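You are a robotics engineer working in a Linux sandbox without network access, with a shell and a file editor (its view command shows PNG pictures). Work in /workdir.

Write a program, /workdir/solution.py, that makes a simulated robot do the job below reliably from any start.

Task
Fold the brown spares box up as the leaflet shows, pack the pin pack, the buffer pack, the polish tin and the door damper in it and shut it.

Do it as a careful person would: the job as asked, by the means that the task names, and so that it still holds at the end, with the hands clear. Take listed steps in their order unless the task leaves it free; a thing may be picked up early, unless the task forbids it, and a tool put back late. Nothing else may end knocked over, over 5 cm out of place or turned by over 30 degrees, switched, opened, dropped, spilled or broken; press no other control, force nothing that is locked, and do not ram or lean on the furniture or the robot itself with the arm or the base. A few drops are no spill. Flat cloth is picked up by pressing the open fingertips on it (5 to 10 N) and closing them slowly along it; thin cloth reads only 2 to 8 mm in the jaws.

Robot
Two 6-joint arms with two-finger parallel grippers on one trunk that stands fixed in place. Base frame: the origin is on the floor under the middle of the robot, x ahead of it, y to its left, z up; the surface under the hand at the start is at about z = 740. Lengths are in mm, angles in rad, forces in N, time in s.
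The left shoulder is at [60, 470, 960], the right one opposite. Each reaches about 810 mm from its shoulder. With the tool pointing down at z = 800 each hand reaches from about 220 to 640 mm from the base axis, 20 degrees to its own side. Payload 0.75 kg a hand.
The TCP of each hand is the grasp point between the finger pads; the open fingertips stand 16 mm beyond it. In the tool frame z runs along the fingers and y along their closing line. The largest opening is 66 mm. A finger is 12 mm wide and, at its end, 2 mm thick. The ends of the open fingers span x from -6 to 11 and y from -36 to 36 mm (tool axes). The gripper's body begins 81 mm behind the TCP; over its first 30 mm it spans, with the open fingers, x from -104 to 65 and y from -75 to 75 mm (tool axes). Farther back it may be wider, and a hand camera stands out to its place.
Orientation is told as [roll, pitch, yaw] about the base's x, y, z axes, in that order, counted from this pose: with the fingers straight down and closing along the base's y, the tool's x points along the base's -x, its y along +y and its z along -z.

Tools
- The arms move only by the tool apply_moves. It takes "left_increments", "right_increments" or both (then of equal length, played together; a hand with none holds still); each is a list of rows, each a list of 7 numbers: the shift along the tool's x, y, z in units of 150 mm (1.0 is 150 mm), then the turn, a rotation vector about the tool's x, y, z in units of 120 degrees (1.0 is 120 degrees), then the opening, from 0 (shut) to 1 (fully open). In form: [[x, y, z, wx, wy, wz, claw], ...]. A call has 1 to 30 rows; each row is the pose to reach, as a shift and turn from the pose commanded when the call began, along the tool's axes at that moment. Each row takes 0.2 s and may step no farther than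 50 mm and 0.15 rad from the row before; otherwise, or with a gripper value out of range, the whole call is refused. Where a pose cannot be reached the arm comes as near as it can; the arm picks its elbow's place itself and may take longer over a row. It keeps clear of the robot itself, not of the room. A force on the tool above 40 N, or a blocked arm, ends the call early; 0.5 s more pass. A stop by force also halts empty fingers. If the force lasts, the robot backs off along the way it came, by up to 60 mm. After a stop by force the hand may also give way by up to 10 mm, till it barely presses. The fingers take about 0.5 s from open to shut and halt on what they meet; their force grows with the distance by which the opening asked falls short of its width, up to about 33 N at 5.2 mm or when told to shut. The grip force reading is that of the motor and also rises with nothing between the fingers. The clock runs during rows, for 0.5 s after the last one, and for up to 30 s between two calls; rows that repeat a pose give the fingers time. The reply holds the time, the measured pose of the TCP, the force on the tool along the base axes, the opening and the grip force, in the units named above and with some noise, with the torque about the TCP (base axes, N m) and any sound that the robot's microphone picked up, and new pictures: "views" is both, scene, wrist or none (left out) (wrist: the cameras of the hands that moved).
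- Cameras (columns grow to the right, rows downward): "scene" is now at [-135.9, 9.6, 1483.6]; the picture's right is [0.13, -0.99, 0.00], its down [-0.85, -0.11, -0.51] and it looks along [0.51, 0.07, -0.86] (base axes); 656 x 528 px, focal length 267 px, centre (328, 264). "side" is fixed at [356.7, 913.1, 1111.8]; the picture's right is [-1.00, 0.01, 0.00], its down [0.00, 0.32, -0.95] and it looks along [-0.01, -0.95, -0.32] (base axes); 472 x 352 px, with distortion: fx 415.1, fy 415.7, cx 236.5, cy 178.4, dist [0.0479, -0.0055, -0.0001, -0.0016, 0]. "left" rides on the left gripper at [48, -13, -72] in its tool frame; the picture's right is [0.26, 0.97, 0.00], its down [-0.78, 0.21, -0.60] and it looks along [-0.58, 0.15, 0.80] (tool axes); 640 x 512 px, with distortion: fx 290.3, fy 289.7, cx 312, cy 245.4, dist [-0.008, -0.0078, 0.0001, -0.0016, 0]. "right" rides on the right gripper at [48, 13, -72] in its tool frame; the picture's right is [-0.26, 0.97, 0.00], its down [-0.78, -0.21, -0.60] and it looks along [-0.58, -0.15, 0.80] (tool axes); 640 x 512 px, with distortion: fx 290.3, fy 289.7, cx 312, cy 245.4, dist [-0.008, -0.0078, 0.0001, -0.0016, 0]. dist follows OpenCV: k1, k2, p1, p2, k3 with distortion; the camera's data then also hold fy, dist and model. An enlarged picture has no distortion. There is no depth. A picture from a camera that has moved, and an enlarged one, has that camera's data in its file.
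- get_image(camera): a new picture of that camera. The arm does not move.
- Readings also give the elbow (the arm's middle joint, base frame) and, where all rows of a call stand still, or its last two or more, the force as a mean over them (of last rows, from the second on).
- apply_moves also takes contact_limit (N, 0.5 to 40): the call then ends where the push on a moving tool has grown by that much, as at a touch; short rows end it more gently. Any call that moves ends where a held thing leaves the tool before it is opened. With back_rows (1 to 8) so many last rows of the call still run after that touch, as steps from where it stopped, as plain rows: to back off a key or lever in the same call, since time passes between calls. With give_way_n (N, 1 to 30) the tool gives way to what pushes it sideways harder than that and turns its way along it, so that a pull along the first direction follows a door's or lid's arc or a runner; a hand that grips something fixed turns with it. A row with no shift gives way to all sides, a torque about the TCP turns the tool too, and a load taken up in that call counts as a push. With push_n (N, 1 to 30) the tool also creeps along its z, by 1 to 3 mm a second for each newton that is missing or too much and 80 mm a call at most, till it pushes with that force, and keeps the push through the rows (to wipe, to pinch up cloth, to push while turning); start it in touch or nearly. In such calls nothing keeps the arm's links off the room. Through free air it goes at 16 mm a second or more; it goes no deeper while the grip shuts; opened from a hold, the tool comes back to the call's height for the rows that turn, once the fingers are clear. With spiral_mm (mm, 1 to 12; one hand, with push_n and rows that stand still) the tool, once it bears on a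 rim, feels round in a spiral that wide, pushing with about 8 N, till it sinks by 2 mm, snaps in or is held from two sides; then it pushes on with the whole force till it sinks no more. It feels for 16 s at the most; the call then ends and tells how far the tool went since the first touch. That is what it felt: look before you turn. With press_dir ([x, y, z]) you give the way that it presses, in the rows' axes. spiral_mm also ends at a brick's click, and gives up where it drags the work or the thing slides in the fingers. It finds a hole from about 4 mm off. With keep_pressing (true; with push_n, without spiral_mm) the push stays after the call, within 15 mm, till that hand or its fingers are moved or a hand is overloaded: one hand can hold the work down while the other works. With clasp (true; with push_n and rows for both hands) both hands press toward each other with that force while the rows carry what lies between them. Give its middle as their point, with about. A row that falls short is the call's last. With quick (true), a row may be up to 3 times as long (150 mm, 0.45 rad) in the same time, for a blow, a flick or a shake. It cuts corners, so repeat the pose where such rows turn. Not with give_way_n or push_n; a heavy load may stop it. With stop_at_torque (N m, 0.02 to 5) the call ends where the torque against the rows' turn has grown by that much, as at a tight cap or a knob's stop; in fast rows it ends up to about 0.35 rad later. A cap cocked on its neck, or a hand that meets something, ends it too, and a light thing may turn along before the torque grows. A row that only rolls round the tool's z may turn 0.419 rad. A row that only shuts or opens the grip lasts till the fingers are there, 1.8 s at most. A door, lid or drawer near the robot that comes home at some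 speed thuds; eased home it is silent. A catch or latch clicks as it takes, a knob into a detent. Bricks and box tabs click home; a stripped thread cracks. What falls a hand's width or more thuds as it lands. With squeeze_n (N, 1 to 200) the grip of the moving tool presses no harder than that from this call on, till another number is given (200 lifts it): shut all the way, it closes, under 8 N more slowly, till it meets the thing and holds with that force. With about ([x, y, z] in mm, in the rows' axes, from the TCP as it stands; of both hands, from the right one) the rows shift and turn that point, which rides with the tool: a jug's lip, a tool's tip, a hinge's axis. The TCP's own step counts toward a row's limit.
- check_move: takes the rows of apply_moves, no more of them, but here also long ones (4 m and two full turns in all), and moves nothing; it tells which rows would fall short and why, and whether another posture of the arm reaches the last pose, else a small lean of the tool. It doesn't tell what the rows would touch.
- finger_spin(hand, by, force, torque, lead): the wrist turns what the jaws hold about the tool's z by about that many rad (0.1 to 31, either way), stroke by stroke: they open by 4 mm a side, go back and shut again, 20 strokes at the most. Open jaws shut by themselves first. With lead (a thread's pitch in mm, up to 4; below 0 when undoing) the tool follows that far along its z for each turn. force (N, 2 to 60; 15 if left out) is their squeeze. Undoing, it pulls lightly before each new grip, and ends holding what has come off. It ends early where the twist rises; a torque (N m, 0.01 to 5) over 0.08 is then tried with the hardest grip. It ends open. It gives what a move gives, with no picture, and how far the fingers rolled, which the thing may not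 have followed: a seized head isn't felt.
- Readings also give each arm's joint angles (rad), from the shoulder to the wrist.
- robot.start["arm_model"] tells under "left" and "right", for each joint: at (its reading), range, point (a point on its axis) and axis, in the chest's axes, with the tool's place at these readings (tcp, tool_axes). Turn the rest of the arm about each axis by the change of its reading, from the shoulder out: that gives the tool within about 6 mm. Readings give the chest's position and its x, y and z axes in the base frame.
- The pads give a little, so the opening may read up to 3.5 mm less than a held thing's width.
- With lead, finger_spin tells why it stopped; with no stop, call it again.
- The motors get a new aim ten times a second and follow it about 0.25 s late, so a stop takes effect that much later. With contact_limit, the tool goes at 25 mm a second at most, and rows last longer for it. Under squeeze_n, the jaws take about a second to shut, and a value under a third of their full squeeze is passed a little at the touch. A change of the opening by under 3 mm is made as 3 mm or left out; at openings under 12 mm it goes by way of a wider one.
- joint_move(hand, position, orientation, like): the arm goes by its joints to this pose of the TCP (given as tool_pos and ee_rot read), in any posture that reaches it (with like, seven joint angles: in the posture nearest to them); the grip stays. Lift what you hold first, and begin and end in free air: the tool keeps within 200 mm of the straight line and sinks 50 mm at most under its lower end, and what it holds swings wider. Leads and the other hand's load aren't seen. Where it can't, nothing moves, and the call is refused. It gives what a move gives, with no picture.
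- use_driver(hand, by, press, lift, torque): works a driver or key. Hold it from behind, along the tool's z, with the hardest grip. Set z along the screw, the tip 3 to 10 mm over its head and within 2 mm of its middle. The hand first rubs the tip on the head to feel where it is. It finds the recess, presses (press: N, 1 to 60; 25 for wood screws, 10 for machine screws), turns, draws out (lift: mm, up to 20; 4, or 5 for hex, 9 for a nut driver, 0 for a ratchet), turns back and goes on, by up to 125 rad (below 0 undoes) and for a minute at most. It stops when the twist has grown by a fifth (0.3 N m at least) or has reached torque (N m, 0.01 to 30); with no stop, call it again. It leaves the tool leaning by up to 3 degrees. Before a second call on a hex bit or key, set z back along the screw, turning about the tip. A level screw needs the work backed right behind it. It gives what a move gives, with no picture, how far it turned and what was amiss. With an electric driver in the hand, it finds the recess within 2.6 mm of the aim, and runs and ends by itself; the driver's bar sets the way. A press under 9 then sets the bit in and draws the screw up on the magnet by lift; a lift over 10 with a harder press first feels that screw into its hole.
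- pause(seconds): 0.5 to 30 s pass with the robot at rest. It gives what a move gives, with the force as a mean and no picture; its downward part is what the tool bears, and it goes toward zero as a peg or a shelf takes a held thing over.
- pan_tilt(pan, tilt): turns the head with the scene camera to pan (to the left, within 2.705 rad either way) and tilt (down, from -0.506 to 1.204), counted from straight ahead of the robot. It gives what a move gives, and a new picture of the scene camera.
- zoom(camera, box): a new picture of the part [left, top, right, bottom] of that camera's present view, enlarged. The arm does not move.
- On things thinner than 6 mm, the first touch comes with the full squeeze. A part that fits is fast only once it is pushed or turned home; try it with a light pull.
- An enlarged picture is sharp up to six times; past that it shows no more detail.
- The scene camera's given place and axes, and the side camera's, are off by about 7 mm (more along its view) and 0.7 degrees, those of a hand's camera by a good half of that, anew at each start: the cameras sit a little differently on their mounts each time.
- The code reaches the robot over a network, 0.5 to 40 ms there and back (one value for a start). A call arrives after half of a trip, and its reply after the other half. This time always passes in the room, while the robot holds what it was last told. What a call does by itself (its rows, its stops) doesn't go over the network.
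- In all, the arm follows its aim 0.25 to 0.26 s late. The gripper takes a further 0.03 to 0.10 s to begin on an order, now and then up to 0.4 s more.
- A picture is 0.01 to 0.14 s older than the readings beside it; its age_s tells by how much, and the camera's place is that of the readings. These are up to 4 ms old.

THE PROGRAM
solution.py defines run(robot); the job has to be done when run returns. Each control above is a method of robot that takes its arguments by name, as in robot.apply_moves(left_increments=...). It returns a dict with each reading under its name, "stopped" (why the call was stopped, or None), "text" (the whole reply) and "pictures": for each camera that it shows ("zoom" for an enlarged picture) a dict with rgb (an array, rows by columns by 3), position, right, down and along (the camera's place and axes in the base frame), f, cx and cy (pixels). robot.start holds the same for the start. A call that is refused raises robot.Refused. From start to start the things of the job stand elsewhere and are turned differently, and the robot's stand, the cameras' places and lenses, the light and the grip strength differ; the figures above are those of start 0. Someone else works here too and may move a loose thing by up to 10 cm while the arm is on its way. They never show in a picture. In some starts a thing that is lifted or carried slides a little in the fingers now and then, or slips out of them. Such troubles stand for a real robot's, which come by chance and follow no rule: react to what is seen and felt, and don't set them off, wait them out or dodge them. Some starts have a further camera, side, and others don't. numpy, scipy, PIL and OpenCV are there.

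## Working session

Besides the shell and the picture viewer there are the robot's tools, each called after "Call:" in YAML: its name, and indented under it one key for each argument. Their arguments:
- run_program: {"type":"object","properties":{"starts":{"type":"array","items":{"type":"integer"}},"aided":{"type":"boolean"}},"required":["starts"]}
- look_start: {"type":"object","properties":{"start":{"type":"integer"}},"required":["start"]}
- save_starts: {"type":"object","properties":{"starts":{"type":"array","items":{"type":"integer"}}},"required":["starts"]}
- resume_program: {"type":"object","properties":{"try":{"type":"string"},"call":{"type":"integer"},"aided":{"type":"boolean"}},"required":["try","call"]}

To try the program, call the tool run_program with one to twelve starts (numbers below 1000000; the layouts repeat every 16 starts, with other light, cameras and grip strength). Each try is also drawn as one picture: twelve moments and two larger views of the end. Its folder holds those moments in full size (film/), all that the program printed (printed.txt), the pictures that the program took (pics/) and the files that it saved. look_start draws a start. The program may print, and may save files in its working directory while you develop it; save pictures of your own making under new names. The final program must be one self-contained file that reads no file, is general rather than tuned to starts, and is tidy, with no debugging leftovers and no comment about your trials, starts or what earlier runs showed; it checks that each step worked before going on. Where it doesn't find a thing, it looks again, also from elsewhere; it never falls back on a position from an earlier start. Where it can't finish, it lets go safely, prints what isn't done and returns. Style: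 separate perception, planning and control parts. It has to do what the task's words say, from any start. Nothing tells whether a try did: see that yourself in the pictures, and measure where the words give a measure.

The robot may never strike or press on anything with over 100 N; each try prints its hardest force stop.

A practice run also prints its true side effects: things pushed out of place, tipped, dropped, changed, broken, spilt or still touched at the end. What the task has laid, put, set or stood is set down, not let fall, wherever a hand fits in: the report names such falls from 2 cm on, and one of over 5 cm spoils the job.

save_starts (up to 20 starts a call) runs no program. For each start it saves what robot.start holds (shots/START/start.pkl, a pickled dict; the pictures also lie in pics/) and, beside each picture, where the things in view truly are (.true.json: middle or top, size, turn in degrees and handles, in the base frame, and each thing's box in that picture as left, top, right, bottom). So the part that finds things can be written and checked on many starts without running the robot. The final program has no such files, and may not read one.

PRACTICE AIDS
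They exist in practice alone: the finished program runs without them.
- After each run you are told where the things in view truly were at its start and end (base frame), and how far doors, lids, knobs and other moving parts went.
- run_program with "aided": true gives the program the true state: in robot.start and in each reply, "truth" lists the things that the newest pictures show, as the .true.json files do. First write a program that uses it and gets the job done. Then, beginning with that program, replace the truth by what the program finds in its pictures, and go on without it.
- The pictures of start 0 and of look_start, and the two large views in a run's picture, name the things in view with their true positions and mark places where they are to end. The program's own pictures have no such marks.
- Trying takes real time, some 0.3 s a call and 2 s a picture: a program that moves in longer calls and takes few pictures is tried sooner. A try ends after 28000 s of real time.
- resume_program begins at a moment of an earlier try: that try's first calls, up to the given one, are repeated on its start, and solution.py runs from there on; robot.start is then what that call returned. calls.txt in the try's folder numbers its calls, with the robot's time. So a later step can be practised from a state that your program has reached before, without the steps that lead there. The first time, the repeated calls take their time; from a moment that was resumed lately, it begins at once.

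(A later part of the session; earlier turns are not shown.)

```bash
cd /workdir; wc -l src/*.py; cat src/e_job.py
```

```text
  234 src/a_model.py
  356 src/b_sight.py
  276 src/c_control.py
  247 src/d_plan.py
  625 src/e_job.py
 1738 total


# ---------------------------------------------------------------- the job

# The outer finger's way while it drags a panel up by its edge: d and z in panel lengths, and the share of its push.
LIFT = ((1, 0, 1), (0.95, 0.25, 0.9), (0.83, 0.5, 0.8), (0.62, 0.68, 0.6), (0.35, 0.8, 0.45))
# The inner finger's way while it breaks the crease on top of the front wall, and while it rolls the inner wall in:
# d, z, the lean, the opening and the push.
BREAK = ((70, 66, 23, 40, (-2, 2)), (40, 88, 23, 50, (-3, 2)), (2, 98, 23, 60, (-4, 0)), (-16, 95, 23, 60, (-5, -2)),
         (-29, 85, 23, 60, (-4, -4)), (-25, 74, 26, 58, (-2, -7)), (-19, 65, 30, 56, (0, -9)),
         (-7, 59, 33, 54, (2, -11)), (7, 52, 36, 52, (2, -12)))
ROLL = ((-41, 73, 33, 54, (-2, -3)), (-45, 61, 22, 54, (-1, -6)), (-45, 50, 14, 52, (0, -8)),
        (-41, 38, 9, 48, (2, -8)), (-35, 27, 5, 42, (4, -6)), (-28, 17, 2, 36, (4, -4)), (-24, 6, 0, 32, (4, 0)))
FULL_GRIP, LIGHT_GRIP = 200, 10


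class Job:
    """The steps of the job, and what is known of the table."""

    def __init__(self, robot):
        self.robot = robot
        self.hands = Hands(robot)
        self.left, self.right = self.hands.both
        self.sight = Sight(self.hands)
        self.box = self.room = None
        self.things = {}
        self.locked = False

    def steps(self):
        return [("find the blank and the things", self.survey),
                ("fold the sides up", self.fold_sides),
                ("fold the ears in", self.fold_ears),
                ("roll the front wall in", self.fold_front),
                ("fold the back wall up", self.fold_back),
                ("pack the things", self.pack),
                ("fold the flap and the wings in", self.fold_lid),
                ("shut the lid", self.shut)]

    def persist(self, done, action, changed=None, tries=3):
        """Repeats an action until a new look shows that it has worked."""
        reason = "it did not work"
        for _ in range(tries):
            if done():
                return
            try:
                action()
            except Trouble as trouble:
                reason = str(trouble)
            self.withdraw()
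            self.box = self.sight.follow(self.box, changed)
        if not done():
            raise Trouble(reason)

    def angle(self, name):
        return self.box.angles[name]

    # Moving about

    def travel(self, aims):
        floor = headroom(self.box) if self.box else lambda p: 0
        self.hands.move({arm: arm.route(*aim[:3], floor) for arm, aim in aims.items()}, step=45, swing=0.14)

    def withdraw(self):
        """Lets go of the card and takes both hands out of the camera's way."""
        hands = self.hands
        for _ in range(3):
            try:
                hands.relax(*hands.both)
                holding = {arm: [Aim(w=min(OPEN, arm.width + 14))] for arm in hands.both
                           if arm.claw < arm.width - 1.5}
                if holding:
                    hands.move(holding, rest=2)
                hands.rise(*hands.both)
                self.travel({arm: Aim(vec(330, 470 * arm.side, TABLE + 260), DOWN) for arm in hands.both})
                break
            except Trouble:
                continue
        if hands.adrift:
            hands.resync()

    def press(self, arm, point, R, force):
        """Holds the card down with the shut fingertips."""
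        self.travel({arm: Aim(point + Z * 70, R, 0)})
        self.sight.confirm(self.box)
        self.hands.move({arm: [Aim(point + Z * 12)]})
        self.touch_down({arm: point}, force)

    def touch_down(self, points, force):
        self.hands.settle(*points, within=2)
        self.hands.move({arm: [Aim(p), Aim(F=-4 * Z)] for arm, p in points.items()}, step=4, rest=2)
        for arm in points:
            self.hands.bear(arm, force)

    # Looking round

    def survey(self):
        self.withdraw()
        for pan, tilt in ((0, 0.95), (0, 0.95), (0.25, 1.05), (-0.25, 1.05)):
            try:
                return self.take_bearings(pan, tilt)
            except Trouble as trouble:
                reason = str(trouble)
                self.withdraw()
        raise Trouble(reason)

    def take_bearings(self, pan, tilt):
        """Uses the flat blank as a target that ties both arms and all cameras together."""
        sight = self.sight
        sight.turn_head(pan, tilt)
        before = sight.follow(sight.search(FLAT.placed(400, -60, 180)))
        views = []
        for arm in self.hands.both:
            for p, R in viewpoints(arm, before.at(0, 60)):
                self.travel({arm: Aim(p, R, OPEN)})
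                self.hands.move({arm: [Aim()]}, rest=1)
                reply = self.hands.take(self.robot.get_image(camera=arm.name))
                views.append((arm, arm.q, Picture(reply["pictures"][arm.name])))
            self.withdraw()
        sight.confirm(before)
        errors, blank = calibrate(views, before)
        sight.place = camera_place(sight.close_up(before), blank, (25, 16, 10, 6, 4, 3, 3))
        if not sight.place:
            raise Trouble("the head's camera does not make out the blank")
        for arm in self.hands.both:
            arm.errors = errors[arm.name]
            arm.rebase()
        self.box, self.room = blank, Room(sight.table(), blank)
        self.find(KINDS)

    def find(self, wanted=()):
        """Brings the things' places up to date, and searches with the hands for a wanted one that is hidden."""
        seen = find_things(self.sight.table(), self.room)
        if any(name not in seen for name in wanted):
            seen |= find_things(self.sight.close_up(self.box, ["base"], 70), self.room)
        for arm in self.hands.both:
            if all(name in seen for name in wanted):
                break
            for p, R in lookouts(arm, self.room):
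                self.travel({arm: Aim(p, R, OPEN)})
                self.hands.move({arm: [Aim()]}, rest=1)
                seen = find_things(self.sight.from_hand(arm), self.room) | seen
                if all(name in seen for name in wanted):
                    break
            self.withdraw()
        self.things |= seen
        missing = [name for name in wanted if name not in seen]
        if missing:
            raise Trouble(f"the {missing[0]} is not to be seen")

    def others(self, name):
        return [thing for other, thing in self.things.items() if other != name]

    def packed(self, name):
        return self.locked and lies_inside(self.box, self.things[name])

    # Moving the box and the things

    def bring(self, station):
        """Clears the way and brings the box to where the hands can do a step."""
        for _ in range(9):
            goal = station_goal(self.box, self.room, STATIONS[station])
            needed = needed_area(self.box, goal or self.box)
            if not all(map(self.packed, KINDS)):
                self.find()
            in_the_way = [name for name, thing in self.things.items()
                          if not self.packed(name) and (needed & PLAN.cover([thing.footprint()])).any()]
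            if not goal and not in_the_way:
                return self.box
            try:
                if in_the_way:
                    self.set_aside(in_the_way[0], needed)
                elif self.locked:
                    self.tow(goal)
                else:
                    self.drag(goal)
            except Trouble:
                pass
            self.withdraw()
            self.box = self.sight.follow(self.box)
        raise Trouble("the box could not be brought within reach")

    def drag(self, goal):
        """Slides the blank under the fingertips of both hands."""
        box, force = self.box, 9
        stage, spots = plan_drag(self.hands.both, self.room, box, goal)
        starts = {arm: box.at(*spot, CARD / 2) for arm, (spot, _) in spots.items()}
        self.travel({arm: Aim(starts[arm] + Z * 70, R, 0) for arm, (_, R) in spots.items()})
        self.sight.confirm(box)
        self.hands.move({arm: [Aim(p + Z * 12)] for arm, p in starts.items()})
        self.touch_down(starts, force)
        count = int(max(norm(stage.at(*spot) - box.at(*spot)) for spot, _ in spots.values()) / 8) + 2
        paths = {}
        for arm, (spot, _) in spots.items():
            way = [between(box, stage, share).at(*spot) - box.at(*spot) for share in np.linspace(0, 1, count)]
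            paths[arm] = [Aim(arm.aim.p + shift, F=force * (0.55 * unit(step + 1e-6 * X) - Z))
                          for shift, step in zip(way, np.gradient(way, axis=0))]
        self.hands.move(paths, step=10, rest=2)

    def tow(self, goal):
        """Slides the box by its front wall."""
        hands, arm, box = self.hands, self.left, self.box

        def axes(end, tilt):
            return frame(-Z - end.U * tan(tilt), -end.V)

        tilt = max(least_tilt(arm, [end.at(0, -78.2, z) for z in (32, 90)], lambda tilt: axes(end, tilt))
                   for end in (box, goal))
        self.travel({arm: Aim(box.at(0, -78.2, 90), axes(box, tilt), 30)})
        self.sight.confirm(box)
        hands.settle(arm, within=2)
        hands.move({arm: [Aim(box.at(0, -78.2, 34))]})
        hands.settle(arm, within=2)
        hands.move({arm: [Aim(w=0)]}, rest=3, squeeze_n=FULL_GRIP)
        if not 4 < arm.width < 14:
            raise Trouble("the fingers missed the front wall")
        hands.move({arm: [Aim(goal.at(0, -78.2, 34), axes(goal, tilt))]}, step=14)
        hands.settle(arm, within=2)

    def set_aside(self, name, needed):
        thing, others = self.things[name], self.others(name)
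        for arm in self.hands.both:
            plan = plan_carry(arm, self.room, thing, others,
                              list(places_aside(arm, self.room, thing, others, needed)), 60)
            if plan:
                return self.carry(arm, name, *plan, height=42)
        raise Trouble(f"the {name} is out of reach")

    def carry(self, arm, name, take, lay, place, height):
        """Takes a thing, carries it with the fingertips at that height and sets it down."""
        hands, thing = self.hands, self.things[name]
        opening = min(OPEN, thing.kind.width + 24)
        self.travel({arm: Aim(arm.within_reach(thing.p + Z * 80, take), take, opening)})
        hands.move({arm: [Aim()]}, rest=1)
        seen = (find_things(self.sight.from_hand(arm), self.room).get(name)
                or find_things(self.sight.zoom([thing.p]), self.room).get(name))
        twist = 0 if not seen or thing.round else wrap(2 * (seen.yaw - thing.yaw)) / 2
        if not seen or norm(seen.p - thing.p) > 12 or abs(twist) > 12:
            self.withdraw()
            self.find([name])
            raise Trouble(f"the {name} has moved")
        take = turn(Z, twist) @ take
        point = grip_point(seen) + Z * max(0, abs(take[2, 1]) * opening / 2 - 4)
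        hands.move({arm: [Aim(point + Z * 25, take)]})
        hands.settle(arm, within=1.5)
        hands.move({arm: [Aim(point)]}, step=10)
        hands.settle(arm, within=1.5)
        hands.move({arm: [Aim(w=0)]}, rest=7, squeeze_n=LIGHT_GRIP)
        if abs(arm.width - thing.kind.width) > 9:
            raise Trouble(f"the fingers missed the {name}")
        goal = grip_point(place) + Z * (point - grip_point(seen))[2]
        over_box = headroom(self.box) if height > 60 else lambda p: 0
        try:
            hands.move({arm: [Aim(arm.within_reach(vec(*point[:2], TABLE + height), take))]}, step=15)
            hands.move({arm: arm.route(vec(*goal[:2], TABLE + height), lay,
                                       floor=lambda p: max(over_box(p), TABLE + height))}, step=40, swing=0.14)
            hands.move({arm: [Aim(goal + Z * 8)]}, step=12)
            hands.settle(arm, within=1.5)
            hands.move({arm: [Aim(goal - Z * 1.5)]}, step=4, rest=1)
        except Trouble:
            self.set_down(arm)
            raise
        hands.move({arm: [Aim(w=min(OPEN, arm.width + 10))]}, rest=3)
        self.things[name] = place
        hands.rise(arm, height=TABLE + 85)

    def set_down(self, arm):
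        """Lowers what is still held onto whatever is beneath."""
        if arm.width > 10:
            self.hands.move({arm: [Aim(vec(*arm.aim.p[:2], TABLE + 7))]}, step=8, contact_limit=12)

    # Folding

    def lean_on(self, holder, push):
        """The holding hand's push, with a level part that takes up that of the other hand."""
        return [Aim(F=Z * holder.aim.F[2] + push)]

    def catch_edge(self, arm, holder, cut, length, lean, push):
        """Sets the outer finger on the table and presses it against a panel's edge; tells where it finds them."""
        hands = self.hands
        hands.settle(arm)
        hands.move({arm: [cut.aim(length + 5, -1.5, lean), Aim(F=-3 * Z)]}, step=4, rest=2)
        hands.bear(arm, 5, tries=2)
        z = cut.outer_finger(arm)[1]
        hands.move({arm: [cut.aim(length, z, lean, push=(0, -5)), cut.aim(length, z, lean, push=(-push, -4))],
                    holder: self.lean_on(holder, cut.n * push * 0.6)}, step=3, rest=2)
        return vec(cut.outer_finger(arm)[0] - length, z)

    def ease_off(self, arm, holder):
        self.hands.move({arm: [Aim(F=ZERO)], holder: self.lean_on(holder, ZERO)})
        arm.rebase()

    def raise_panel(self, arm, holder, cut, angle, length, lean, pushes):
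        """Drags a panel up by its edge; a flat one is first bent a little, so that the finger gets under it."""
        hands = self.hands
        self.travel({arm: cut.aim(length + 5, 110, lean)})
        if angle > 16:
            hands.move({arm: [cut.aim(*(polar(length, angle) + (8, -14)), lean)]})
            hands.settle(arm, within=2)
            hands.move({arm: [cut.aim(*(polar(length, a) - (3, 14)), lean, push=(-4, 1))
                              for a in np.linspace(angle, max(angle, 70), 5)]}, step=4)
            return
        hands.move({arm: [cut.aim(length + 5, 12, lean)]})
        found = self.catch_edge(arm, holder, cut, length, lean, pushes[0])
        hands.move({arm: [cut.aim(*(found + polar(length, a)), lean, push=(-pushes[0], up))
                          for a, up in ((0, 1), (8, 2), (16, 1), (24, 0), (31, -1))]}, step=3)
        self.ease_off(arm, holder)
        hands.move({arm: [Aim(arm.aim.p + Z * 8), cut.aim(length + 9, length * 0.65, lean),
                          cut.aim(length + 5, 12, lean)]}, step=10)
        found = self.catch_edge(arm, holder, cut, length, lean, pushes[1])
        hands.move({arm: [cut.aim(*(found + vec(d, z) * length), lean, push=(-pushes[1] * share, 0))
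                          for d, z, share in LIFT]}, step=3 + length / 80)

    def crease(self, name, cut, length, top, seconds, leans=(6, 6)):
        """Folds a panel past upright with the right hand, so that it stays about upright when it springs back."""
        hands, arm, holder = self.hands, self.right, self.left
< truncated lines 323-342 >
...< top],
                    holder: self.lean_on(holder, ZERO)}, step=6)
        hands.rise(arm)

    def fold_sides(self):
        for side in ("far", "near"):
            self.persist(lambda: self.angle(side + " side") > 64, lambda: self.fold_side(side), {side + " side": 120})

    def fold_side(self, side):
        box, s = self.bring(side + " side"), SIGN[side]
        point = box.at(-38 * s, -18, CARD / 2)
        toward = -Y if side == "near" else level(point - self.left.shoulder)
        self.press(self.left, point, stance(self.left, [point, point + Z * 70], toward, 25), 18)
        self.crease(side + " side", Section(box.at(96.5 * s, 0), box.U * s, X), 51, 140, 6)

    def fold_ears(self):
        for side, (end, least) in product(("near", "far"), (("back", 72), ("front", 58))):
            name = f"{side} {end} ear"
            self.persist(lambda: self.angle(name) > least, lambda: self.fold_ear(side, end), {name: 125})

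    def ear_aims(self, arm, side):
        """Aims at this hand's end of a side wall: d of the inner finger from the wall, e along the wall."""
        box = self.box
        corner = box.at(96.5 * SIGN[side], -78.2 * arm.side)
        inward, along = -box.U * SIGN[side], box.V * arm.side

        def axes(tilt):
            return frame(along * tan(tilt) - Z, -inward * np.sign(inward @ X) * arm.side)

        tilt = least_tilt(arm, [corner + inward * 15 + along * e + Z * z for e, z in ((40, 30), (30, 100))], axes, 22)
        return tilt, lambda d, e, w, z=30: Aim(corner + inward * (d - w / 2) + along * e + Z * z, axes(tilt), w)

    def fold_ear(self, side, end):
        """One hand grips the side wall; the other sweeps the ear round and pinches it towards the wall."""
        hands = self.hands
        self.bring(side + " ears")
        arm, holder = hands.both if end == "front" else hands.both[::-1]
        (_, at), (tilt, grip) = self.ear_aims(arm, side), self.ear_aims(holder, side)
        e = 22 + 24 * tan(tilt + 20) if end == "front" else 30
        self.travel({arm: at(-20, -34, 4, 100), holder: grip(17, e, 44, 100)})
        self.sight.confirm(self.box)
        hands.move({holder: [grip(17, e, 44, 27)]})
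        hands.settle(holder)
        hands.move({holder: [grip(0, e, 0, 27)]}, rest=3, squeeze_n=FULL_GRIP)
        if holder.width < 0.8:
            raise Trouble("the fingers missed the side wall")
        hands.move({arm: [at(-20, -34, 4)]})
        hands.settle(arm, within=2)
        hands.move({arm: [at(10, -36, 30), at(27, -22, 50), at(33, 0, 54), at(31, 28, 44)]}, step=6)
        d = (26 if end == "front" else 18) - 6 * (self.angle(f"{side} {end} ear") > 35)
        hands.move({arm: [at(d + 3, 30, d + 6), at(d, 30, d + 2)]}, step=3, rest=3)
        hands.wait(4)
        hands.move({arm: [at(28, 28, 36), at(30, 27, 42, 100)]}, step=10)
        hands.move({holder: [grip(12, e, 24, 27), grip(12, e - 6, 24, 100)]})

    def fold_front(self):
        self.persist(lambda: self.locked, self.roll_front_wall,
                     {"front wall": 95, "wall top": 100, "inner wall": 100})

    def roll_front_wall(self):
        box, holder = self.bring("walls"), self.right
        point, clicks = box.at(0, 52, CARD / 2), self.hands.clicks
        self.press(holder, point, stance(holder, [point], -box.V, 42), 18)
        self.raise_front_wall(Section(box.at(0, -81.5), -box.V, Y))
        self.box = self.sight.confirm(box.folded({"front wall": 35, "wall top": 12}), ["front wall"], 25)
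        cut = Section(self.box.at(0, -81.5), -self.box.V, Y)
        try:
            self.crease_wall_top(cut)
            self.roll_inner_wall(cut)
        finally:
            self.hands.move({self.left: [Aim(w=OPEN, F=ZERO)]}, rest=2)
        self.hands.rise(self.left)
        self.seat_tabs(clicks)

    def raise_front_wall(self, cut):
        hands, arm, holder = self.hands, self.left, self.right
        self.raise_panel(arm, holder, cut, self.angle("front wall"), 107, 12, (14, 10))
        hands.move({arm: [cut.aim(11, 91, 12, push=(-4, 0))]}, step=5)
        hands.move({arm: [cut.aim(100, 85, 12)], holder: self.lean_on(holder, ZERO)})
        hands.move({arm: [cut.aim(100, 125, 12), *(cut.aim(100, z, 23, 30, finger=-1) for z in (125, 60))]})

    def crease_wall_top(self, cut):
        """Creases the top while the wall leans back, where the ears do not prop the inner wall, and sets it upright."""
        hands, arm = self.hands, self.left
        hands.move({arm: [cut.aim(*aim, finger=-1) for aim in BREAK[:3]]}, step=6)
        hands.move({arm: [cut.aim(*aim, finger=-1) for aim in BREAK[3:]]}, step=4)
        hands.wait(5)
        hands.move({arm: [cut.aim(7, 70, 45, 50, (0, -2), -1)]}, step=4, rest=1)
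        for angle, push in ((54, (0, 0)), (64, (-2, 1)), (74, (-3, 1)), (85, (-4, 0))):
            hands.move({arm: [cut.aim(*polar(43, angle) + 1, 45, 46, push)]}, step=4)

    def roll_inner_wall(self, cut):
        """Rolls the inner wall over the ears and pinches it to the front wall."""
        hands, arm = self.hands, self.left
        for aim in ROLL:
            hands.move({arm: [cut.aim(*aim, finger=-1)]}, step=4, rest=1)
            if norm(arm.force) > 32:
                raise Trouble("the inner wall sticks")
        hands.settle(arm)
        for squeeze, pull in ((15, 0), (22, 0), (FULL_GRIP, 0), (FULL_GRIP, 8), (FULL_GRIP, 14)):
            hands.move({arm: [cut.aim(-4, 6, 0, 0, (pull, 0))]}, rest=6, squeeze_n=squeeze)
            if arm.width < 11:
                hands.move({arm: [cut.aim(-3, 5, 0, 0, (0, -8))]}, rest=8, squeeze_n=8)
                return
        raise Trouble("the inner wall does not close")

    def seat_tabs(self, clicks):
        """Presses on the front wall until its tabs click into their slots."""
        hands, arm, box = self.hands, self.left, self.box
        point = box.at(0, -77, 54)
        self.travel({arm: Aim(point + Z * 45, stance(arm, [point, point + Z * 45], box.V, 5), 0)})
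        hands.move({arm: [Aim(point + Z * 10)]})
        self.touch_down({arm: point}, 16)
        if hands.clicks == clicks:
            hands.bear(arm, 24)
        if hands.clicks > clicks:
            self.locked = True
            self.box = box.folded(LOCKED | {"near side": 89, "far side": 89})

    def fold_back(self):
        self.persist(lambda: self.angle("back wall") > 14, self.raise_back_wall, {"back wall": 90, "lid": 60})

    def raise_back_wall(self):
        hands, arm, holder, length = self.hands, self.right, self.left, 246.4
        box = self.bring("walls")
        point = box.at(30, -35, CARD / 2)
        self.press(holder, point, stance(holder, [point, point + Z * 70], box.V, 5, cross(box.V, Z)), 16)
        cut = Section(box.at(-30, 81.6), box.V, Y)
        self.travel({arm: cut.aim(length + 5, 110, 12)})
        hands.move({arm: [cut.aim(length + 5, 12, 12)]})
        found = self.catch_edge(arm, holder, cut, length, 12, 14)
        hands.move({arm: [cut.aim(*(found + polar(length, a)), 12, push=polar(2, a + 90) - polar(14, a))
                          for a in (0, 4, 8, 14, 20)]}, step=6)
        self.ease_off(arm, holder)
        hands.move({arm: [cut.aim(length + 15, 90, 12), cut.aim(length + 15, 8, 40)]})
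        self.swing_up(cut, length, 198, 103, rest=2)

    def swing_up(self, cut, length, radius, top, rest):
        """Gets the outer finger under the lid's raised edge, swings the lid up and lets it back."""
        hands, arm = self.hands, self.right
        hands.settle(arm, within=2)
        hands.move({arm: [cut.aim(length - 10, 4, 40),
                          *(cut.aim(*(polar(length, a) - polar(length - radius + more, 47)), 40)
                            for a, more in ((11, 7), (20, 5), (33, 3), (47, 0)))]}, step=10)
        hands.move({arm: [cut.aim(*polar(radius, a), lean) for a, lean in ((58, 35), (70, 30), (85, 22), (top, 21))]},
                   step=12, rest=rest)
        hands.move({arm: [cut.aim(*polar(radius + more, a), lean) for more, a, lean in
                          ((13, 80, 22), (11, 65, 30), (8, 50, 35), (18, 38, 40), (290 - radius, 35, 40))]})

    # Packing

    def pack(self):
        self.find(KINDS)
        reason = "it did not work"
        for _ in range(4 * len(KINDS)):
            waiting = [name for name in KINDS if not self.packed(name)]
            if not waiting:
                return
            try:
                self.pack_one(min(waiting, key=self.left_takes))
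            except Trouble as trouble:
                reason = str(trouble)
            self.withdraw()
            self.box = self.sight.follow(self.box)
            self.find(KINDS)
        raise Trouble(reason)

    def left_takes(self, name):
        thing = self.things[name]
        return thing.p[1] > -20 or next(grasps(self.right, self.room, thing, []), None) is None

    def pack_one(self, name):
        arm = self.left if self.left_takes(name) else self.right
        box = self.bring(arm.name + " packs")
        thing, others = self.things[name], self.others(name)
        plan = plan_carry(arm, self.room, thing, others, places_inside(box, thing, others), 24 if arm.side > 0 else 48)
        if plan:
            self.carry(arm, name, *plan, height=82)
        else:
            self.set_aside(name, needed_area(box, box))

    # The lid

    def fold_lid(self):
        lying = {"back wall": 60, "lid": 40}
        self.persist(lambda: self.angle("flap") > 38, self.fold_flap, lying | {"flap": 120})
        for side in ("far", "near"):
            name = side + " wing"
            self.persist(lambda: self.angle(name) > 90, lambda: self.fold_wing(side), lying | {name: 135})

    def hold_lid(self, u, v, toward, least):
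        """Presses the lid flat on the table with the left hand."""
        box, arm = self.box, self.left
        point, start = box.at(u, v, CARD / 2), box.on("lid", u, v, 25)
        toward = level(point - arm.shoulder) if toward is None else toward
        R = stance(arm, [point, start + Z * 30], toward, least, toward)
        self.travel({arm: Aim(vec(*start[:2], max(start[2] + 20, TABLE + 110)), R, 0)})
        self.sight.confirm(box)
        self.hands.move({arm: [Aim(start)]})
        self.hands.settle(arm, within=2)
        way = [box.folded({name: self.angle(name) * share for name in ("back wall", "lid")}).on("lid", u, v)
               for share in (1, 0.8, 0.6, 0.4, 0.2)]
        self.hands.move({arm: [*(Aim(p) for p in way if p[2] > point[2] + 9), Aim(point + Z * 9)]}, step=8)
        self.touch_down({arm: point}, 18)
        self.box = box.folded({"back wall": 0, "lid": 0})

    def fold_flap(self):
        """The flap is creased less than the rest: its spring against the front wall keeps the lid shut."""
        box = self.bring("flap")
        self.hold_lid(45, 200, None, 27)
        self.crease("flap", Section(box.at(-45, 285.4), box.V, Y), 42.6, 102, 0, leans=(8, 20))

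    def fold_wing(self, side):
        box, s = self.bring(side + " wing"), SIGN[side]
        self.hold_lid(-42 * s, 202, *((-Y, 32) if side == "near" else (None, 27)))
        self.crease(side + " wing", Section(box.at(92.3 * s, 225), box.U * s, X), 42.7, 168, 6)

    def is_shut(self):
        return self.angle("back wall") > 82 and self.angle("back wall") + self.angle("lid") > 175

    def shut(self):
        self.persist(self.is_shut, self.shut_lid, {"back wall": 92, "lid": 100})

    def shut_lid(self):
        box, holder = self.bring("lid"), self.left
        self.press(holder, box.at(0, -79, 54), stance(holder, [box.at(0, -79, 54)], box.V, 35, -box.V), 15)
        cut = Section(box.at(0, 81.6, CARD / 2), box.V, Y)
        if self.angle("back wall") < 30:
            self.raise_lid(cut)
        self.close_lid(cut)
        self.box = box.folded({"back wall": 89, "lid": 92, "flap": 86, "near back ear": 90, "far back ear": 90})

    def raise_lid(self, cut):
        """Lifts the lid a little by its flap, so that a finger gets under it, and swings it up."""
        hands, arm, length = self.hands, self.right, 203.8
        self.travel({arm: cut.aim(length + 30, 110, 15, 50, finger=0)})
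        hands.move({arm: [cut.aim(length + 7, 30, 15, 50, finger=0)]})
        hands.settle(arm, within=2)
        hands.move({arm: [Aim(w=0)]}, rest=4, squeeze_n=FULL_GRIP)
        if arm.width < 0.8:
            raise Trouble("the fingers missed the flap")
        hands.move({arm: [cut.aim(length - 1, 56, 6, 0), cut.aim(length - 13, 86, -3, 0)]}, step=8)
        hands.move({arm: [Aim(w=50)]}, rest=2)
        hands.move({arm: [cut.aim(length - 13, 130, 5, finger=0), cut.aim(length + 35, 90, 25),
                          cut.aim(length + 30, 8, 40)]})
        self.swing_up(cut, length, 158, 102, rest=8)

    def close_lid(self, cut):
        """The right hand pushes the lid over while the left one tucks the flap in behind the front wall."""
        hands, box, arm, helper = self.hands, self.box, self.right, self.left

        def on_lid(back, lid, along, lean, off=1.5):
            return Aim(box.folded({"back wall": back, "lid": lid}).on("lid", 0, 132.6 + along, -off), cut.axes(lean), 0)

        def on_flap(lid, flap, along):
            return Aim(box.folded({"back wall": 91, "lid": lid - 1, "flap": flap}).on("flap", 0, 285.4 + along, -3.3))

        self.travel({arm: on_lid(20, 0, 190, 45, 3.5)})
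        hands.move({arm: [on_lid(30, 5, 130, 45, 15)]})
        hands.move({arm: [on_lid(back, 10, along, 45, 3.5) for back, along in ((45, 110), (70, 75), (90, 70))]}, step=10)
        hands.move({arm: [on_lid(90, 30, 80, 42), on_lid(90, 50, 90, 40)]}, step=6, rest=1)
        hands.relax(helper)
        hands.move({helper: [Aim(box.at(0, -110, 70)), Aim(box.at(0, -110, 115))]}, step=12)
        hands.move({arm: [on_lid(90, 61, 90, 38)]}, step=6)
        hands.settle(helper)
        hands.move({helper: [on_flap(60, flap, 32) for flap in (45, 65, 85, 103)]}, step=5, rest=1)
        tuck = ((66, 106, 30), (73, 104, 27), (79, 98, 19))
        hands.move({arm: [on_lid(90, lid + 1, 90, 37) for lid, _, _ in tuck],
                    helper: [on_flap(*stage) for stage in tuck]}, step=4, rest=1)
        hands.move({helper: [Aim(box.at(0, -95, 66))]}, step=8)
        hands.move({arm: [on_lid(90, 86, 90, 36), on_lid(90, 91, 90, 35, 0)._replace(F=-3 * Z)]}, step=4, rest=2)
        hands.wait(8)
        hands.relax(arm)
        hands.move({arm: [Aim(arm.aim.p + Z * 20)]}, step=4)
        hands.wait(5)


def run(robot):
    job = Job(robot)
    steps = job.steps()
    for number, (_, step) in enumerate(steps):
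        try:
            step()
        except (Trouble, robot.Refused) as trouble:
            print(f"Stopped: {trouble}. Not done: {', '.join(name for name, _ in steps[number:])}.")
            try:
                job.withdraw()
            except (Trouble, robot.Refused):
                print("The hands could not be taken clear.")
            return
    print("The box is folded, packed and shut.")
```

```bash
cd /workdir; cat src/a_model.py src/c_control.py
```

```text
"""Folds a mailer box as its leaflet shows, packs four things in it and shuts it.

Parts: geometry and the model of the box, perception, control, planning, and the steps of the job.
Lengths are in mm and forces in N; hinge angles, yaws and leans are in degrees.
"""
from collections import namedtuple
from copy import copy
from functools import cached_property
from itertools import product

import cv2
import numpy as np
from scipy import ndimage
from scipy.optimize import least_squares
from scipy.spatial.transform import Rotation

# ---------------------------------------------------------------- geometry

X, Y, Z = np.eye(3)
ZERO = np.zeros(3)
TABLE = 740.0


class Trouble(Exception):
    """A step cannot go on as planned."""


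def vec(*values):
    return np.array(values, float)


def norm(v):
    return float(np.linalg.norm(v))


def unit(v):
    return np.asarray(v, float) / norm(v)


def level(v):
    return unit(vec(v[0], v[1], 0))


def cross(a, b):
    return vec(a[1] * b[2] - a[2] * b[1], a[2] * b[0] - a[0] * b[2], a[0] * b[1] - a[1] * b[0])


def tan(degrees):
    return np.tan(np.radians(degrees))


def polar(radius, degrees):
    return radius * vec(np.cos(np.radians(degrees)), np.sin(np.radians(degrees)))


def wrap(degrees):
    return (degrees + 180) % 360 - 180


def spin(axis, radians):
    x, y, z = axis
    c, s = np.cos(radians), np.sin(radians)
    k = 1 - c
    return np.array([[c + x * x * k, x * y * k - z * s, x * z * k + y * s],
                     [y * x * k + z * s, c + y * y * k, y * z * k - x * s],
                     [z * x * k - y * s, z * y * k + x * s, c + z * z * k]])


def turn(axis, degrees):
    return spin(axis, np.radians(degrees))


def to_vector(R):
    return Rotation.from_matrix(R).as_rotvec()


def to_matrix(w):
    return spin(unit(w), norm(w)) if np.any(w) else np.eye(3)


def squared_up(R):
    return Rotation.from_matrix(R).as_matrix()


def frame(pointing, closing):
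    """Axes of a tool whose fingers point one way and close as nearly as they can along another."""
    z = unit(pointing)
    y = unit(closing - (closing @ z) * z)
    return np.array([cross(y, z), y, z]).T


# ---------------------------------------------------------------- the box and its contents

CARD = 2.7
SIGN = {"near": 1, "far": -1}
Panel = namedtuple("Panel", "parent hinge outward outline")


def die_cut():
    """The panels of the flat blank; u runs to the near side, v from the base to the lid."""
    def mirrored(half):
        return half + [(-u, v) for u, v in reversed(half)]

    panels = {
        "base": (None, (0, 0), (0, 1), mirrored([(96.5, -81.5), (96.5, 81.6)])),
        "front wall": ("base", (0, -81.5), (0, -1), mirrored([(97.5, -132.6), (97.5, -81.5)])),
        "wall top": ("front wall", (0, -132.6), (0, -1), mirrored([(93.5, -139.2), (93.5, -132.6)])),
        "inner wall": ("wall top", (0, -139.2), (0, -1), mirrored([(90.5, -188.5), (93.5, -139.2)])),
        "back wall": ("base", (0, 81.6), (0, 1), mirrored([(96.3, 81.6), (96.3, 132.6)])),
        "lid": ("back wall", (0, 132.6), (0, 1), mirrored([(92.3, 132.6), (92.3, 285.4)])),
        "flap": ("lid", (0, 285.4), (0, 1), mirrored([(87.5, 285.4), (76, 328)]))}
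    wall = [(96.5, -78.2), (147.4, -78.2), (147.4, 78.2), (96.5, 78.2)]
    ear = [(99.6, 78.2), (145.6, 78.2), (145.6, 118.3), (135.6, 137.3), (99.6, 137.3)]
    wing = [(92.3, 138.8), (99.8, 140.4), (108.7, 146), (117.8, 155.8), (126.7, 169.2), (135, 186.2),
            (135, 263), (92.3, 279)]
    tab = [(35.5, -188.5), (37.5, -191.5), (68.5, -191.5), (70.5, -188.5)]
    for side, s in SIGN.items():
        panels[side + " side"] = "base", (96.5 * s, 0), (s, 0), np.multiply(wall, (s, 1))
        panels[side + " front ear"] = side + " side", (122 * s, -78.2), (0, -1), np.multiply(ear, (s, -1))
        panels[side + " back ear"] = side + " side", (122 * s, 78.2), (0, 1), np.multiply(ear, (s, 1))
        panels[side + " wing"] = "lid", (92.3 * s, 225), (s, 0), np.multiply(wing, (s, 1))
        panels[side + " tab"] = "inner wall", (53 * s, -188.5), (0, -1), np.multiply(tab, (s, 1))
    return {name: Panel(parent, vec(*hinge, 0), vec(*outward, 0),
                        cv2.convexHull(np.float32(outline))[:, 0].astype(float))
            for name, (parent, hinge, outward, outline) in panels.items()}


def rim(outline, heights, spacing=4.0):
    """Points along a polygon at each of the heights, and its direction there."""
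    rows = []
    for a, b in zip(outline, np.roll(outline, -1, 0)):
        count = max(1, round(norm(b - a) / spacing))
        rows += [(*(a + (b - a) * (i + 0.5) / count), z, *unit(b - a), 0) for i in range(count) for z in heights]
    return np.array(rows)[:, :3], np.array(rows)[:, 3:]


PANELS = die_cut()
RIMS = {name: rim(panel.outline, (-CARD / 2, CARD / 2)) for name, panel in PANELS.items()}


def carried_by(name):
    """A panel and all those that move with it."""
    return [name] + [part for other, panel in PANELS.items() if panel.parent == name for part in carried_by(other)]


class Box:
    """The pose of the base and the angle of each hinge."""

    def __init__(self, p, R, angles=None):
        self.p, self.R = p, R
        self.U, self.V = R[:, 0], R[:, 1]
        self.yaw = np.degrees(np.arctan2(R[1, 0], R[0, 0]))
        self.angles = {name: 0.0 for name in PANELS} | (angles or {})
        self.frames = {None: (R, p)}
        for name, panel in PANELS.items():
            Q, t = self.frames[panel.parent]
            fold = turn(cross(panel.outward, Z), self.angles[name])
            self.frames[name] = Q @ fold, t + Q @ (panel.hinge - fold @ panel.hinge)

    def placed(self, x, y, yaw):
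        return Box(vec(x, y, TABLE + CARD / 2), turn(Z, yaw), self.angles)

    def folded(self, angles):
        return Box(self.p, self.R, self.angles | angles)

    def nudged(self, change, hinges):
        """Shifted and turned by the first six numbers, with the hinges bent by the others."""
        angles = {name: self.angles[name] + by for name, by in zip(hinges, change[6:])}
        return Box(self.p + change[:3], to_matrix(np.radians(change[3:6])) @ self.R, self.angles | angles)

    def at(self, u, v, z=0.0):
        """A point in the axes of the base, with z counted from its underside."""
        return self.p + self.R @ vec(u, v, z - CARD / 2)

    def on(self, name, u, v, off=0.0):
        """Where a point of the flat blank is now, off the middle of the card towards its inner face."""
        Q, t = self.frames[name]
        return Q @ vec(u, v, off) + t

    def local(self, p):
        return self.R.T @ (p - self.p) + Z * CARD / 2

    def corners(self, name):
        return np.array([self.on(name, u, v) for u, v in PANELS[name].outline])

    def edges(self, names=PANELS):
        points = [RIMS[name][0] @ self.frames[name][0].T + self.frames[name][1] for name in names]
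        return np.vstack(points), np.vstack([RIMS[name][1] @ self.frames[name][0].T for name in names])

    def first_hit(self, eye, targets):
        """Where each ray first meets the card, as a share of the way to its target."""
        nearest = np.full(len(targets), np.inf)
        for name, panel in PANELS.items():
            Q, t = self.frames[name]
            start, rays = (eye - t) @ Q, (targets - eye) @ Q
            sides = np.roll(panel.outline, -1, 0) - panel.outline
            inward = np.c_[-sides[:, 1], sides[:, 0]]
            bounds = np.sum(inward * panel.outline, 1)
            for z in (-CARD / 2, CARD / 2):
                share = (z - start[2]) / (rays[:, 2] + 1e-9)
                inside = ((start[:2] + rays[:, :2] * share[:, None]) @ inward.T >= bounds - 0.01).all(1)
                nearest = np.where(inside & (share > 0), np.minimum(nearest, share), nearest)
        return nearest


FLAT = Box(ZERO, np.eye(3))
# The hinges that are fixed once the tabs are in their slots.
LOCKED = {"front wall": 90, "wall top": 85, "inner wall": 95, "near front ear": 90, "far front ear": 90}

# Each thing's size, its length with what sticks out at either end, how far its colour runs down its sides,
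# and its place in the box: u, v and the turn of its long side from v.
Kind = namedtuple("Kind", "length width height span colour band place")
KINDS = {"polish tin": Kind(47, 47, 19, 47, "red", 7, (-37, 41, 0)),
         "pin pack": Kind(62, 40, 20, 62, "blue", 20, (-37, -22, 0)),
         "buffer pack": Kind(55, 36, 18, 55, "green", 18, (37, -24, 0)),
         "door damper": Kind(52, 20, 17, 86, "white", 0, (33, 36, 90))}


class Thing(namedtuple("Thing", "kind p yaw")):
    """One of the things to be packed, with the point under its middle and the heading of its long side."""

    @property
    def round(self):
        return self.kind.length == self.kind.width

    def shape(self, length, width):
        if self.round:
            corners = [polar(0.5, angle) for angle in range(0, 360, 20)]
        else:
            corners = [(0.5, 0.5), (-0.5, 0.5), (-0.5, -0.5), (0.5, -0.5)]
        return self.p + np.multiply(corners, (length, width)) @ turn(Z, self.yaw)[:, :2].T

    def footprint(self, beside=0.0):
        return self.shape(self.kind.span, self.kind.width + 2 * beside)


# ---------------------------------------------------------------- control

OPEN = 66.0
TIP = vec(2, 0, 16)
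DOWN = np.diag([-1.0, 1.0, -1.0])
JOINTS = [0, 1, 3, 4, 5, 6]
STIFFNESS = vec(160, 185, 310, 70, 150, 15)
REACH = 582.0

# The point between the fingertips, the tool's axes, the opening and the push; None leaves one as it is.
Aim = namedtuple("Aim", "p R w F", defaults=(None,) * 4)


class Chain:
    """Kinematics of one arm, up to the point between the fingertips."""

    def __init__(self, model, chest):
        self.home = np.array(model["at"])[JOINTS]
        self.limits = np.array(model["range"])[JOINTS].T
        self.points = np.array(model["point"])[JOINTS] + chest
        self.axes = np.array([unit(axis) for axis in np.array(model["axis"])[JOINTS]])
        self.tool = squared_up(np.array(model["tool_axes"]).T)
        self.tip = np.array(model["tcp"]) + chest + self.tool @ TIP

    def links(self, q):
        R, t = np.eye(3), ZERO
        points, axes = [], []
        for point, axis, angle in zip(self.points, self.axes, q - self.home):
            points.append(R @ point + t)
            axes.append(R @ axis)
            Q = spin(axis, angle)
            R, t = R @ Q, t + R @ (point - Q @ point)
        return R @ self.tip + t, R @ self.tool, np.array(points), np.array(axes)

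    def pose(self, q):
        return self.links(q)[:2]

    def jacobian(self, q):
        p, R, points, axes = self.links(q)
        return p, R, np.vstack([np.cross(axes, p - points).T, axes.T])

    def solve(self, p, R, seed):
        q, weight = np.array(seed, float), vec(1, 1, 1, 200, 200, 200)
        for _ in range(60):
            at, Q, J = self.jacobian(q)
            error = np.r_[p - at, to_vector(R @ Q.T)] * weight
            if np.abs(error).max() < 0.02:
                break
            J = J * weight[:, None]
            step = np.linalg.solve(J.T @ J + 4 * np.eye(6), J.T @ error)
            q += step * min(1, 0.4 / np.abs(step).max())
        return q, np.abs(error).max()

    def slack(self, q):
        """By how much the command must lead each joint to move it down and up its scale."""
        p, R, P, axes = self.links(q)
        masses = [((P[1] + P[2]) / 2, 0.8), ((P[2] + P[3]) / 2, 0.4), ((P[3] + P[4]) / 2, 0.25),
                  (P[5], 0.1), (p + R @ vec(-17, 0, -126), 0.6)]
        load = [sum(axes[j] @ cross(c - P[j], -Z) * m * 0.00981 for c, m in masses[j - 1:]) for j in (1, 2)]
        return vec(-3, -9 - 5.7 * load[0], -3 - 3.3 * load[1], -2, -6, -5) / 1000, vec(3, -3, 0, 4, 5, 4) / 1000


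class Arm:
    """One arm: its readings, the errors of its joints and camera, and what it was last told."""

    def __init__(self, start, name):
        self.name, self.side = name, 1 if name == "left" else -1
        chest = vec(*start["chest position"])
        self.shoulder = chest + vec(60, 470 * self.side, 0)
        self.chain = Chain(start["arm_model"][name], chest)
        self.errors = np.zeros(12)
        self.read(start)
        self.sent, self.claw = self.q, min(OPEN, self.width)
        self.rebase()

    @property
    def offset(self):
        return self.errors[:6]

    def read(self, reply):
        self.q = np.array(reply[self.name + "_joint angles"])[JOINTS]
        self.force = np.array(reply[self.name + "_wrist_force"])
        self.width = reply[self.name + "_width"]

    def pose(self):
        return self.chain.pose(self.q + self.offset)

    def camera(self, picture, q, errors):
        """The true place of the hand's camera, given the one that the readings tell."""
        (p0, R0), (p1, R1) = self.chain.pose(q), self.chain.pose(q + errors[:6])
        return p1 + R1 @ (R0.T @ (picture.p - p0) + errors[6:9]), R1 @ R0.T @ picture.R @ to_matrix(errors[9:])

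    def rebase(self):
        self.aim = Aim(*self.pose(), self.claw, ZERO)

    def to_wrist(self, p, R):
        return p - R @ (TIP + 200 * Z) - self.shoulder

    def reaches(self, p, R, reach=REACH):
        """Whether a pose lies within that reach of the wrist, and the shoulder has play left to bear down."""
        wrist = self.to_wrist(p, R)
        stretch = norm(wrist)
        return 240 < stretch < reach and np.degrees(np.arcsin(wrist[2] / stretch) + np.arccos(stretch / 606)) > 13.5

    def within_reach(self, p, R, reach=596):
        """The point itself, or else the nearest at its height that the arm reaches."""
        wrist = self.to_wrist(p, R)
        return p - level(wrist) * max(0, norm(wrist[:2]) - np.sqrt(max(reach ** 2 - wrist[2] ** 2, 0)))

    def joints(self, p, R, seed):
        q, miss = self.chain.solve(p, R, seed + self.offset)
        if miss > 1 or q[2] < 0:
            raise Trouble(f"a pose is out of the {self.name} arm's reach")
        return q - self.offset

    def posture(self, p, R):
        """The joint angles for a pose, with the elbow up and the forearm not turned over."""
        options = []
        for roll in (0, 2, -2):
            q, miss = self.chain.solve(p, R, vec(0.7, 0.33, 1.72, 0, 0.89, roll))
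            q[5] = (q[5] + np.pi) % (2 * np.pi) - np.pi
            options.append((miss + abs(q[3]) + 10 * (q[2] < 0), q - self.offset))
        return min(options, key=lambda option: option[0])[1]

    def strain(self, q, F):
        """How far the commands must lie beyond the joints to push with the force F."""
        return self.chain.jacobian(q + self.offset)[2][:3].T @ F / 1000 / STIFFNESS

    def plan(self, aims, step, swing):
        """Joint commands and openings that lead through the aims in spite of friction."""
        last, rows = self.aim, []
        q = self.joints(last.p, last.R, self.q)
        reached = q if last.F.any() else self.q
        base = self.sent - self.strain(q, last.F)
        for aim in aims:
            aim = Aim(*[old if new is None else new for old, new in zip(last, aim)])
            w = to_vector(last.R.T @ aim.R)
            n = int(np.ceil(max(norm(aim.p - last.p) / step, norm(w) / swing, norm(aim.F - last.F) / 5, 0.01)))
            for f in np.arange(1, n + 1) / n:
                q = self.joints(last.p + f * (aim.p - last.p), last.R @ to_matrix(f * w), q)
                change = q - reached
                moves = np.abs(change) > vec(1, 1, 1.5, 3, 3, 4) / 1000
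                low, high = self.chain.slack(q)
                new = np.where(moves, q + np.where(change > 0, high, low), base)
                strain = self.strain(q, last.F + f * (aim.F - last.F))
                if moves[1] and abs(new[1] - base[1] - change[1]) > 0.015:
                    # The shoulder turns back: its slack is taken up in a row of its own.
                    base[1] = new[1] - change[1]
                    rows.append((base + strain, rows[-1][1] if rows else last.w))
                base, reached = new, np.where(moves, q, reached)
                rows.append((base + strain, last.w + f * (aim.w - last.w)))
            last = aim
        self.aim = last
        return rows

    def route(self, p, R, w=None, floor=lambda p: 0):
        """Aims along a line that keeps above the floor, with the wrist turning the way its joints allow."""
        first, last = self.joints(self.aim.p, self.aim.R, self.q), self.posture(p, R)
        n = int(max(np.abs(last - first).max() / 0.13, norm(p - self.aim.p) / 38)) + 1
        aims = []
        for f in np.arange(1, n) / n:
            at, Q = self.aim.p + f * (p - self.aim.p), self.chain.pose(first + f * (last - first) + self.offset)[1]
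            at[2] = max(at[2], floor(at))
            aims.append(Aim(self.within_reach(at, Q), Q))
        return aims + [Aim(p, R, w)]


class Hands:
    """Moves both arms, keeping count of the poses that they were told."""

    def __init__(self, robot):
        self.robot = robot
        self.left, self.right = self.both = [Arm(robot.start, name) for name in ("left", "right")]
        self.adrift = True
        self.clicks = 0

    def take(self, reply):
        for arm in self.both:
            if arm.name + "_joint angles" in reply:
                arm.read(reply)
        self.clicks += sum(line.count("click") for line in reply["text"].splitlines() if "heard" in line)
        return reply

    def wait(self, seconds):
        self.take(self.robot.pause(seconds=seconds))

    def resync(self):
        """Tells each arm its aim outright, so that the count of what it was told is true again."""
        for arm in self.both:
            q = arm.posture(arm.aim.p, arm.aim.R)
            p, R = arm.chain.pose(q)
            self.take(self.robot.joint_move(hand=arm.name, position=(p - R @ TIP).tolist(),
                                            orientation=Rotation.from_matrix(R @ DOWN).as_euler("xyz").tolist(),
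                                            like=np.insert(q, 2, 0).tolist()))
            arm.sent = q
        self.adrift = False

    @staticmethod
    def divided(arm, script):
        """The commands within the joints' limits, in steps that the robot accepts."""
        rows, q0, w0 = [], arm.sent, arm.claw
        for q, w in script:
            q = np.clip(q, arm.chain.limits[0] + 0.03, arm.chain.limits[1] - 0.03)
            (p0, R0), (p1, R1) = arm.chain.pose(q0), arm.chain.pose(q)
            n = int(np.ceil(max(norm(p1 - p0) / 43, norm(to_vector(R0.T @ R1)) / 0.14, 0.01)))
            rows += [(q0 + (q - q0) * i / n, w0 + (w - w0) * i / n) for i in range(1, n + 1)]
            q0, w0 = q, w
        return rows

    @staticmethod
    def increments(arm, rows):
        p0, R0 = arm.chain.pose(arm.sent)
        poses = [(*arm.chain.pose(q), w) for q, w in rows]
        return [np.r_[R0.T @ (p - R @ TIP - p0 + R0 @ TIP) / 150, to_vector(R0.T @ R) / np.radians(120),
                      np.clip(w / OPEN, 0, 1)].tolist() for p, R, w in poses]

    def play(self, scripts, rest=0, **options):
        """Sends joint commands as rows, followed by so many rows at rest."""
        scripts = {arm: self.divided(arm, script) for arm, script in scripts.items()}
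        count = max(map(len, scripts.values())) + rest
        for first in range(0, count, 30):
            parts = {arm: [rows[min(i, len(rows) - 1)] for i in range(first, min(first + 30, count))]
                     for arm, rows in scripts.items()}
            call = {arm.name + "_increments": self.increments(arm, rows) for arm, rows in parts.items()}
            reply = self.take(self.robot.apply_moves(**call, **options))
            for arm, rows in parts.items():
                arm.sent, arm.claw = rows[-1]
            if reply["stopped"] or "short by" in reply["text"]:
                self.adrift = True
                for arm in self.both:
                    arm.sent = arm.q
                    arm.rebase()
                raise Trouble(reply["stopped"] or "a hand fell short of its aim")

    def move(self, paths, step=20, swing=0.1, **options):
        self.play({arm: arm.plan(aims, step, swing) for arm, aims in paths.items()}, **options)

    def settle(self, *arms, within=1.0):
        """Takes out what error friction has left."""
        for _ in range(4):
            scripts = {}
            for arm in arms:
                if norm(arm.pose()[0] - arm.aim.p) > within:
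                    error = arm.joints(arm.aim.p, arm.aim.R, arm.q) - arm.q
                    low, high = arm.chain.slack(arm.q)
                    lead = np.where(error > 0, np.maximum(high, arm.sent - arm.q), np.minimum(low, arm.sent - arm.q))
                    moves = np.abs(error) > vec(1, 1, 1.5, 3, 3, 6) / 1000
                    scripts[arm] = [(np.where(moves, arm.q + lead + error, arm.sent), arm.claw)]
            if scripts:
                self.play(scripts)

    def bear(self, arm, force, tries=4):
        """Makes a fingertip that rests on something press straight down with this force."""
        for _ in range(tries):
            error = arm.force - force * Z
            if abs(error[2]) < 3 and norm(error[:2]) < 6:
                break
            error *= (0.6, 0.6, 0.9)
            self.play({arm: [(arm.sent + arm.strain(arm.q, error * min(1, 12 / norm(error))), arm.claw)]}, rest=2)
        arm.aim = arm.aim._replace(p=arm.pose()[0], F=-force * Z)

    def relax(self, *arms):
        pushing = [arm for arm in arms if arm.aim.F.any()]
        if pushing:
            self.move({arm: [Aim(F=ZERO)] for arm in pushing})
        for arm in arms:
            arm.rebase()

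    def rise(self, *arms, height=TABLE + 115):
        self.relax(*arms)
        paths = {arm: [Aim(arm.within_reach(vec(*arm.aim.p[:2], height), arm.aim.R))]
                 for arm in arms if arm.aim.p[2] < height - 10}
        if paths:
            self.move(paths)
```

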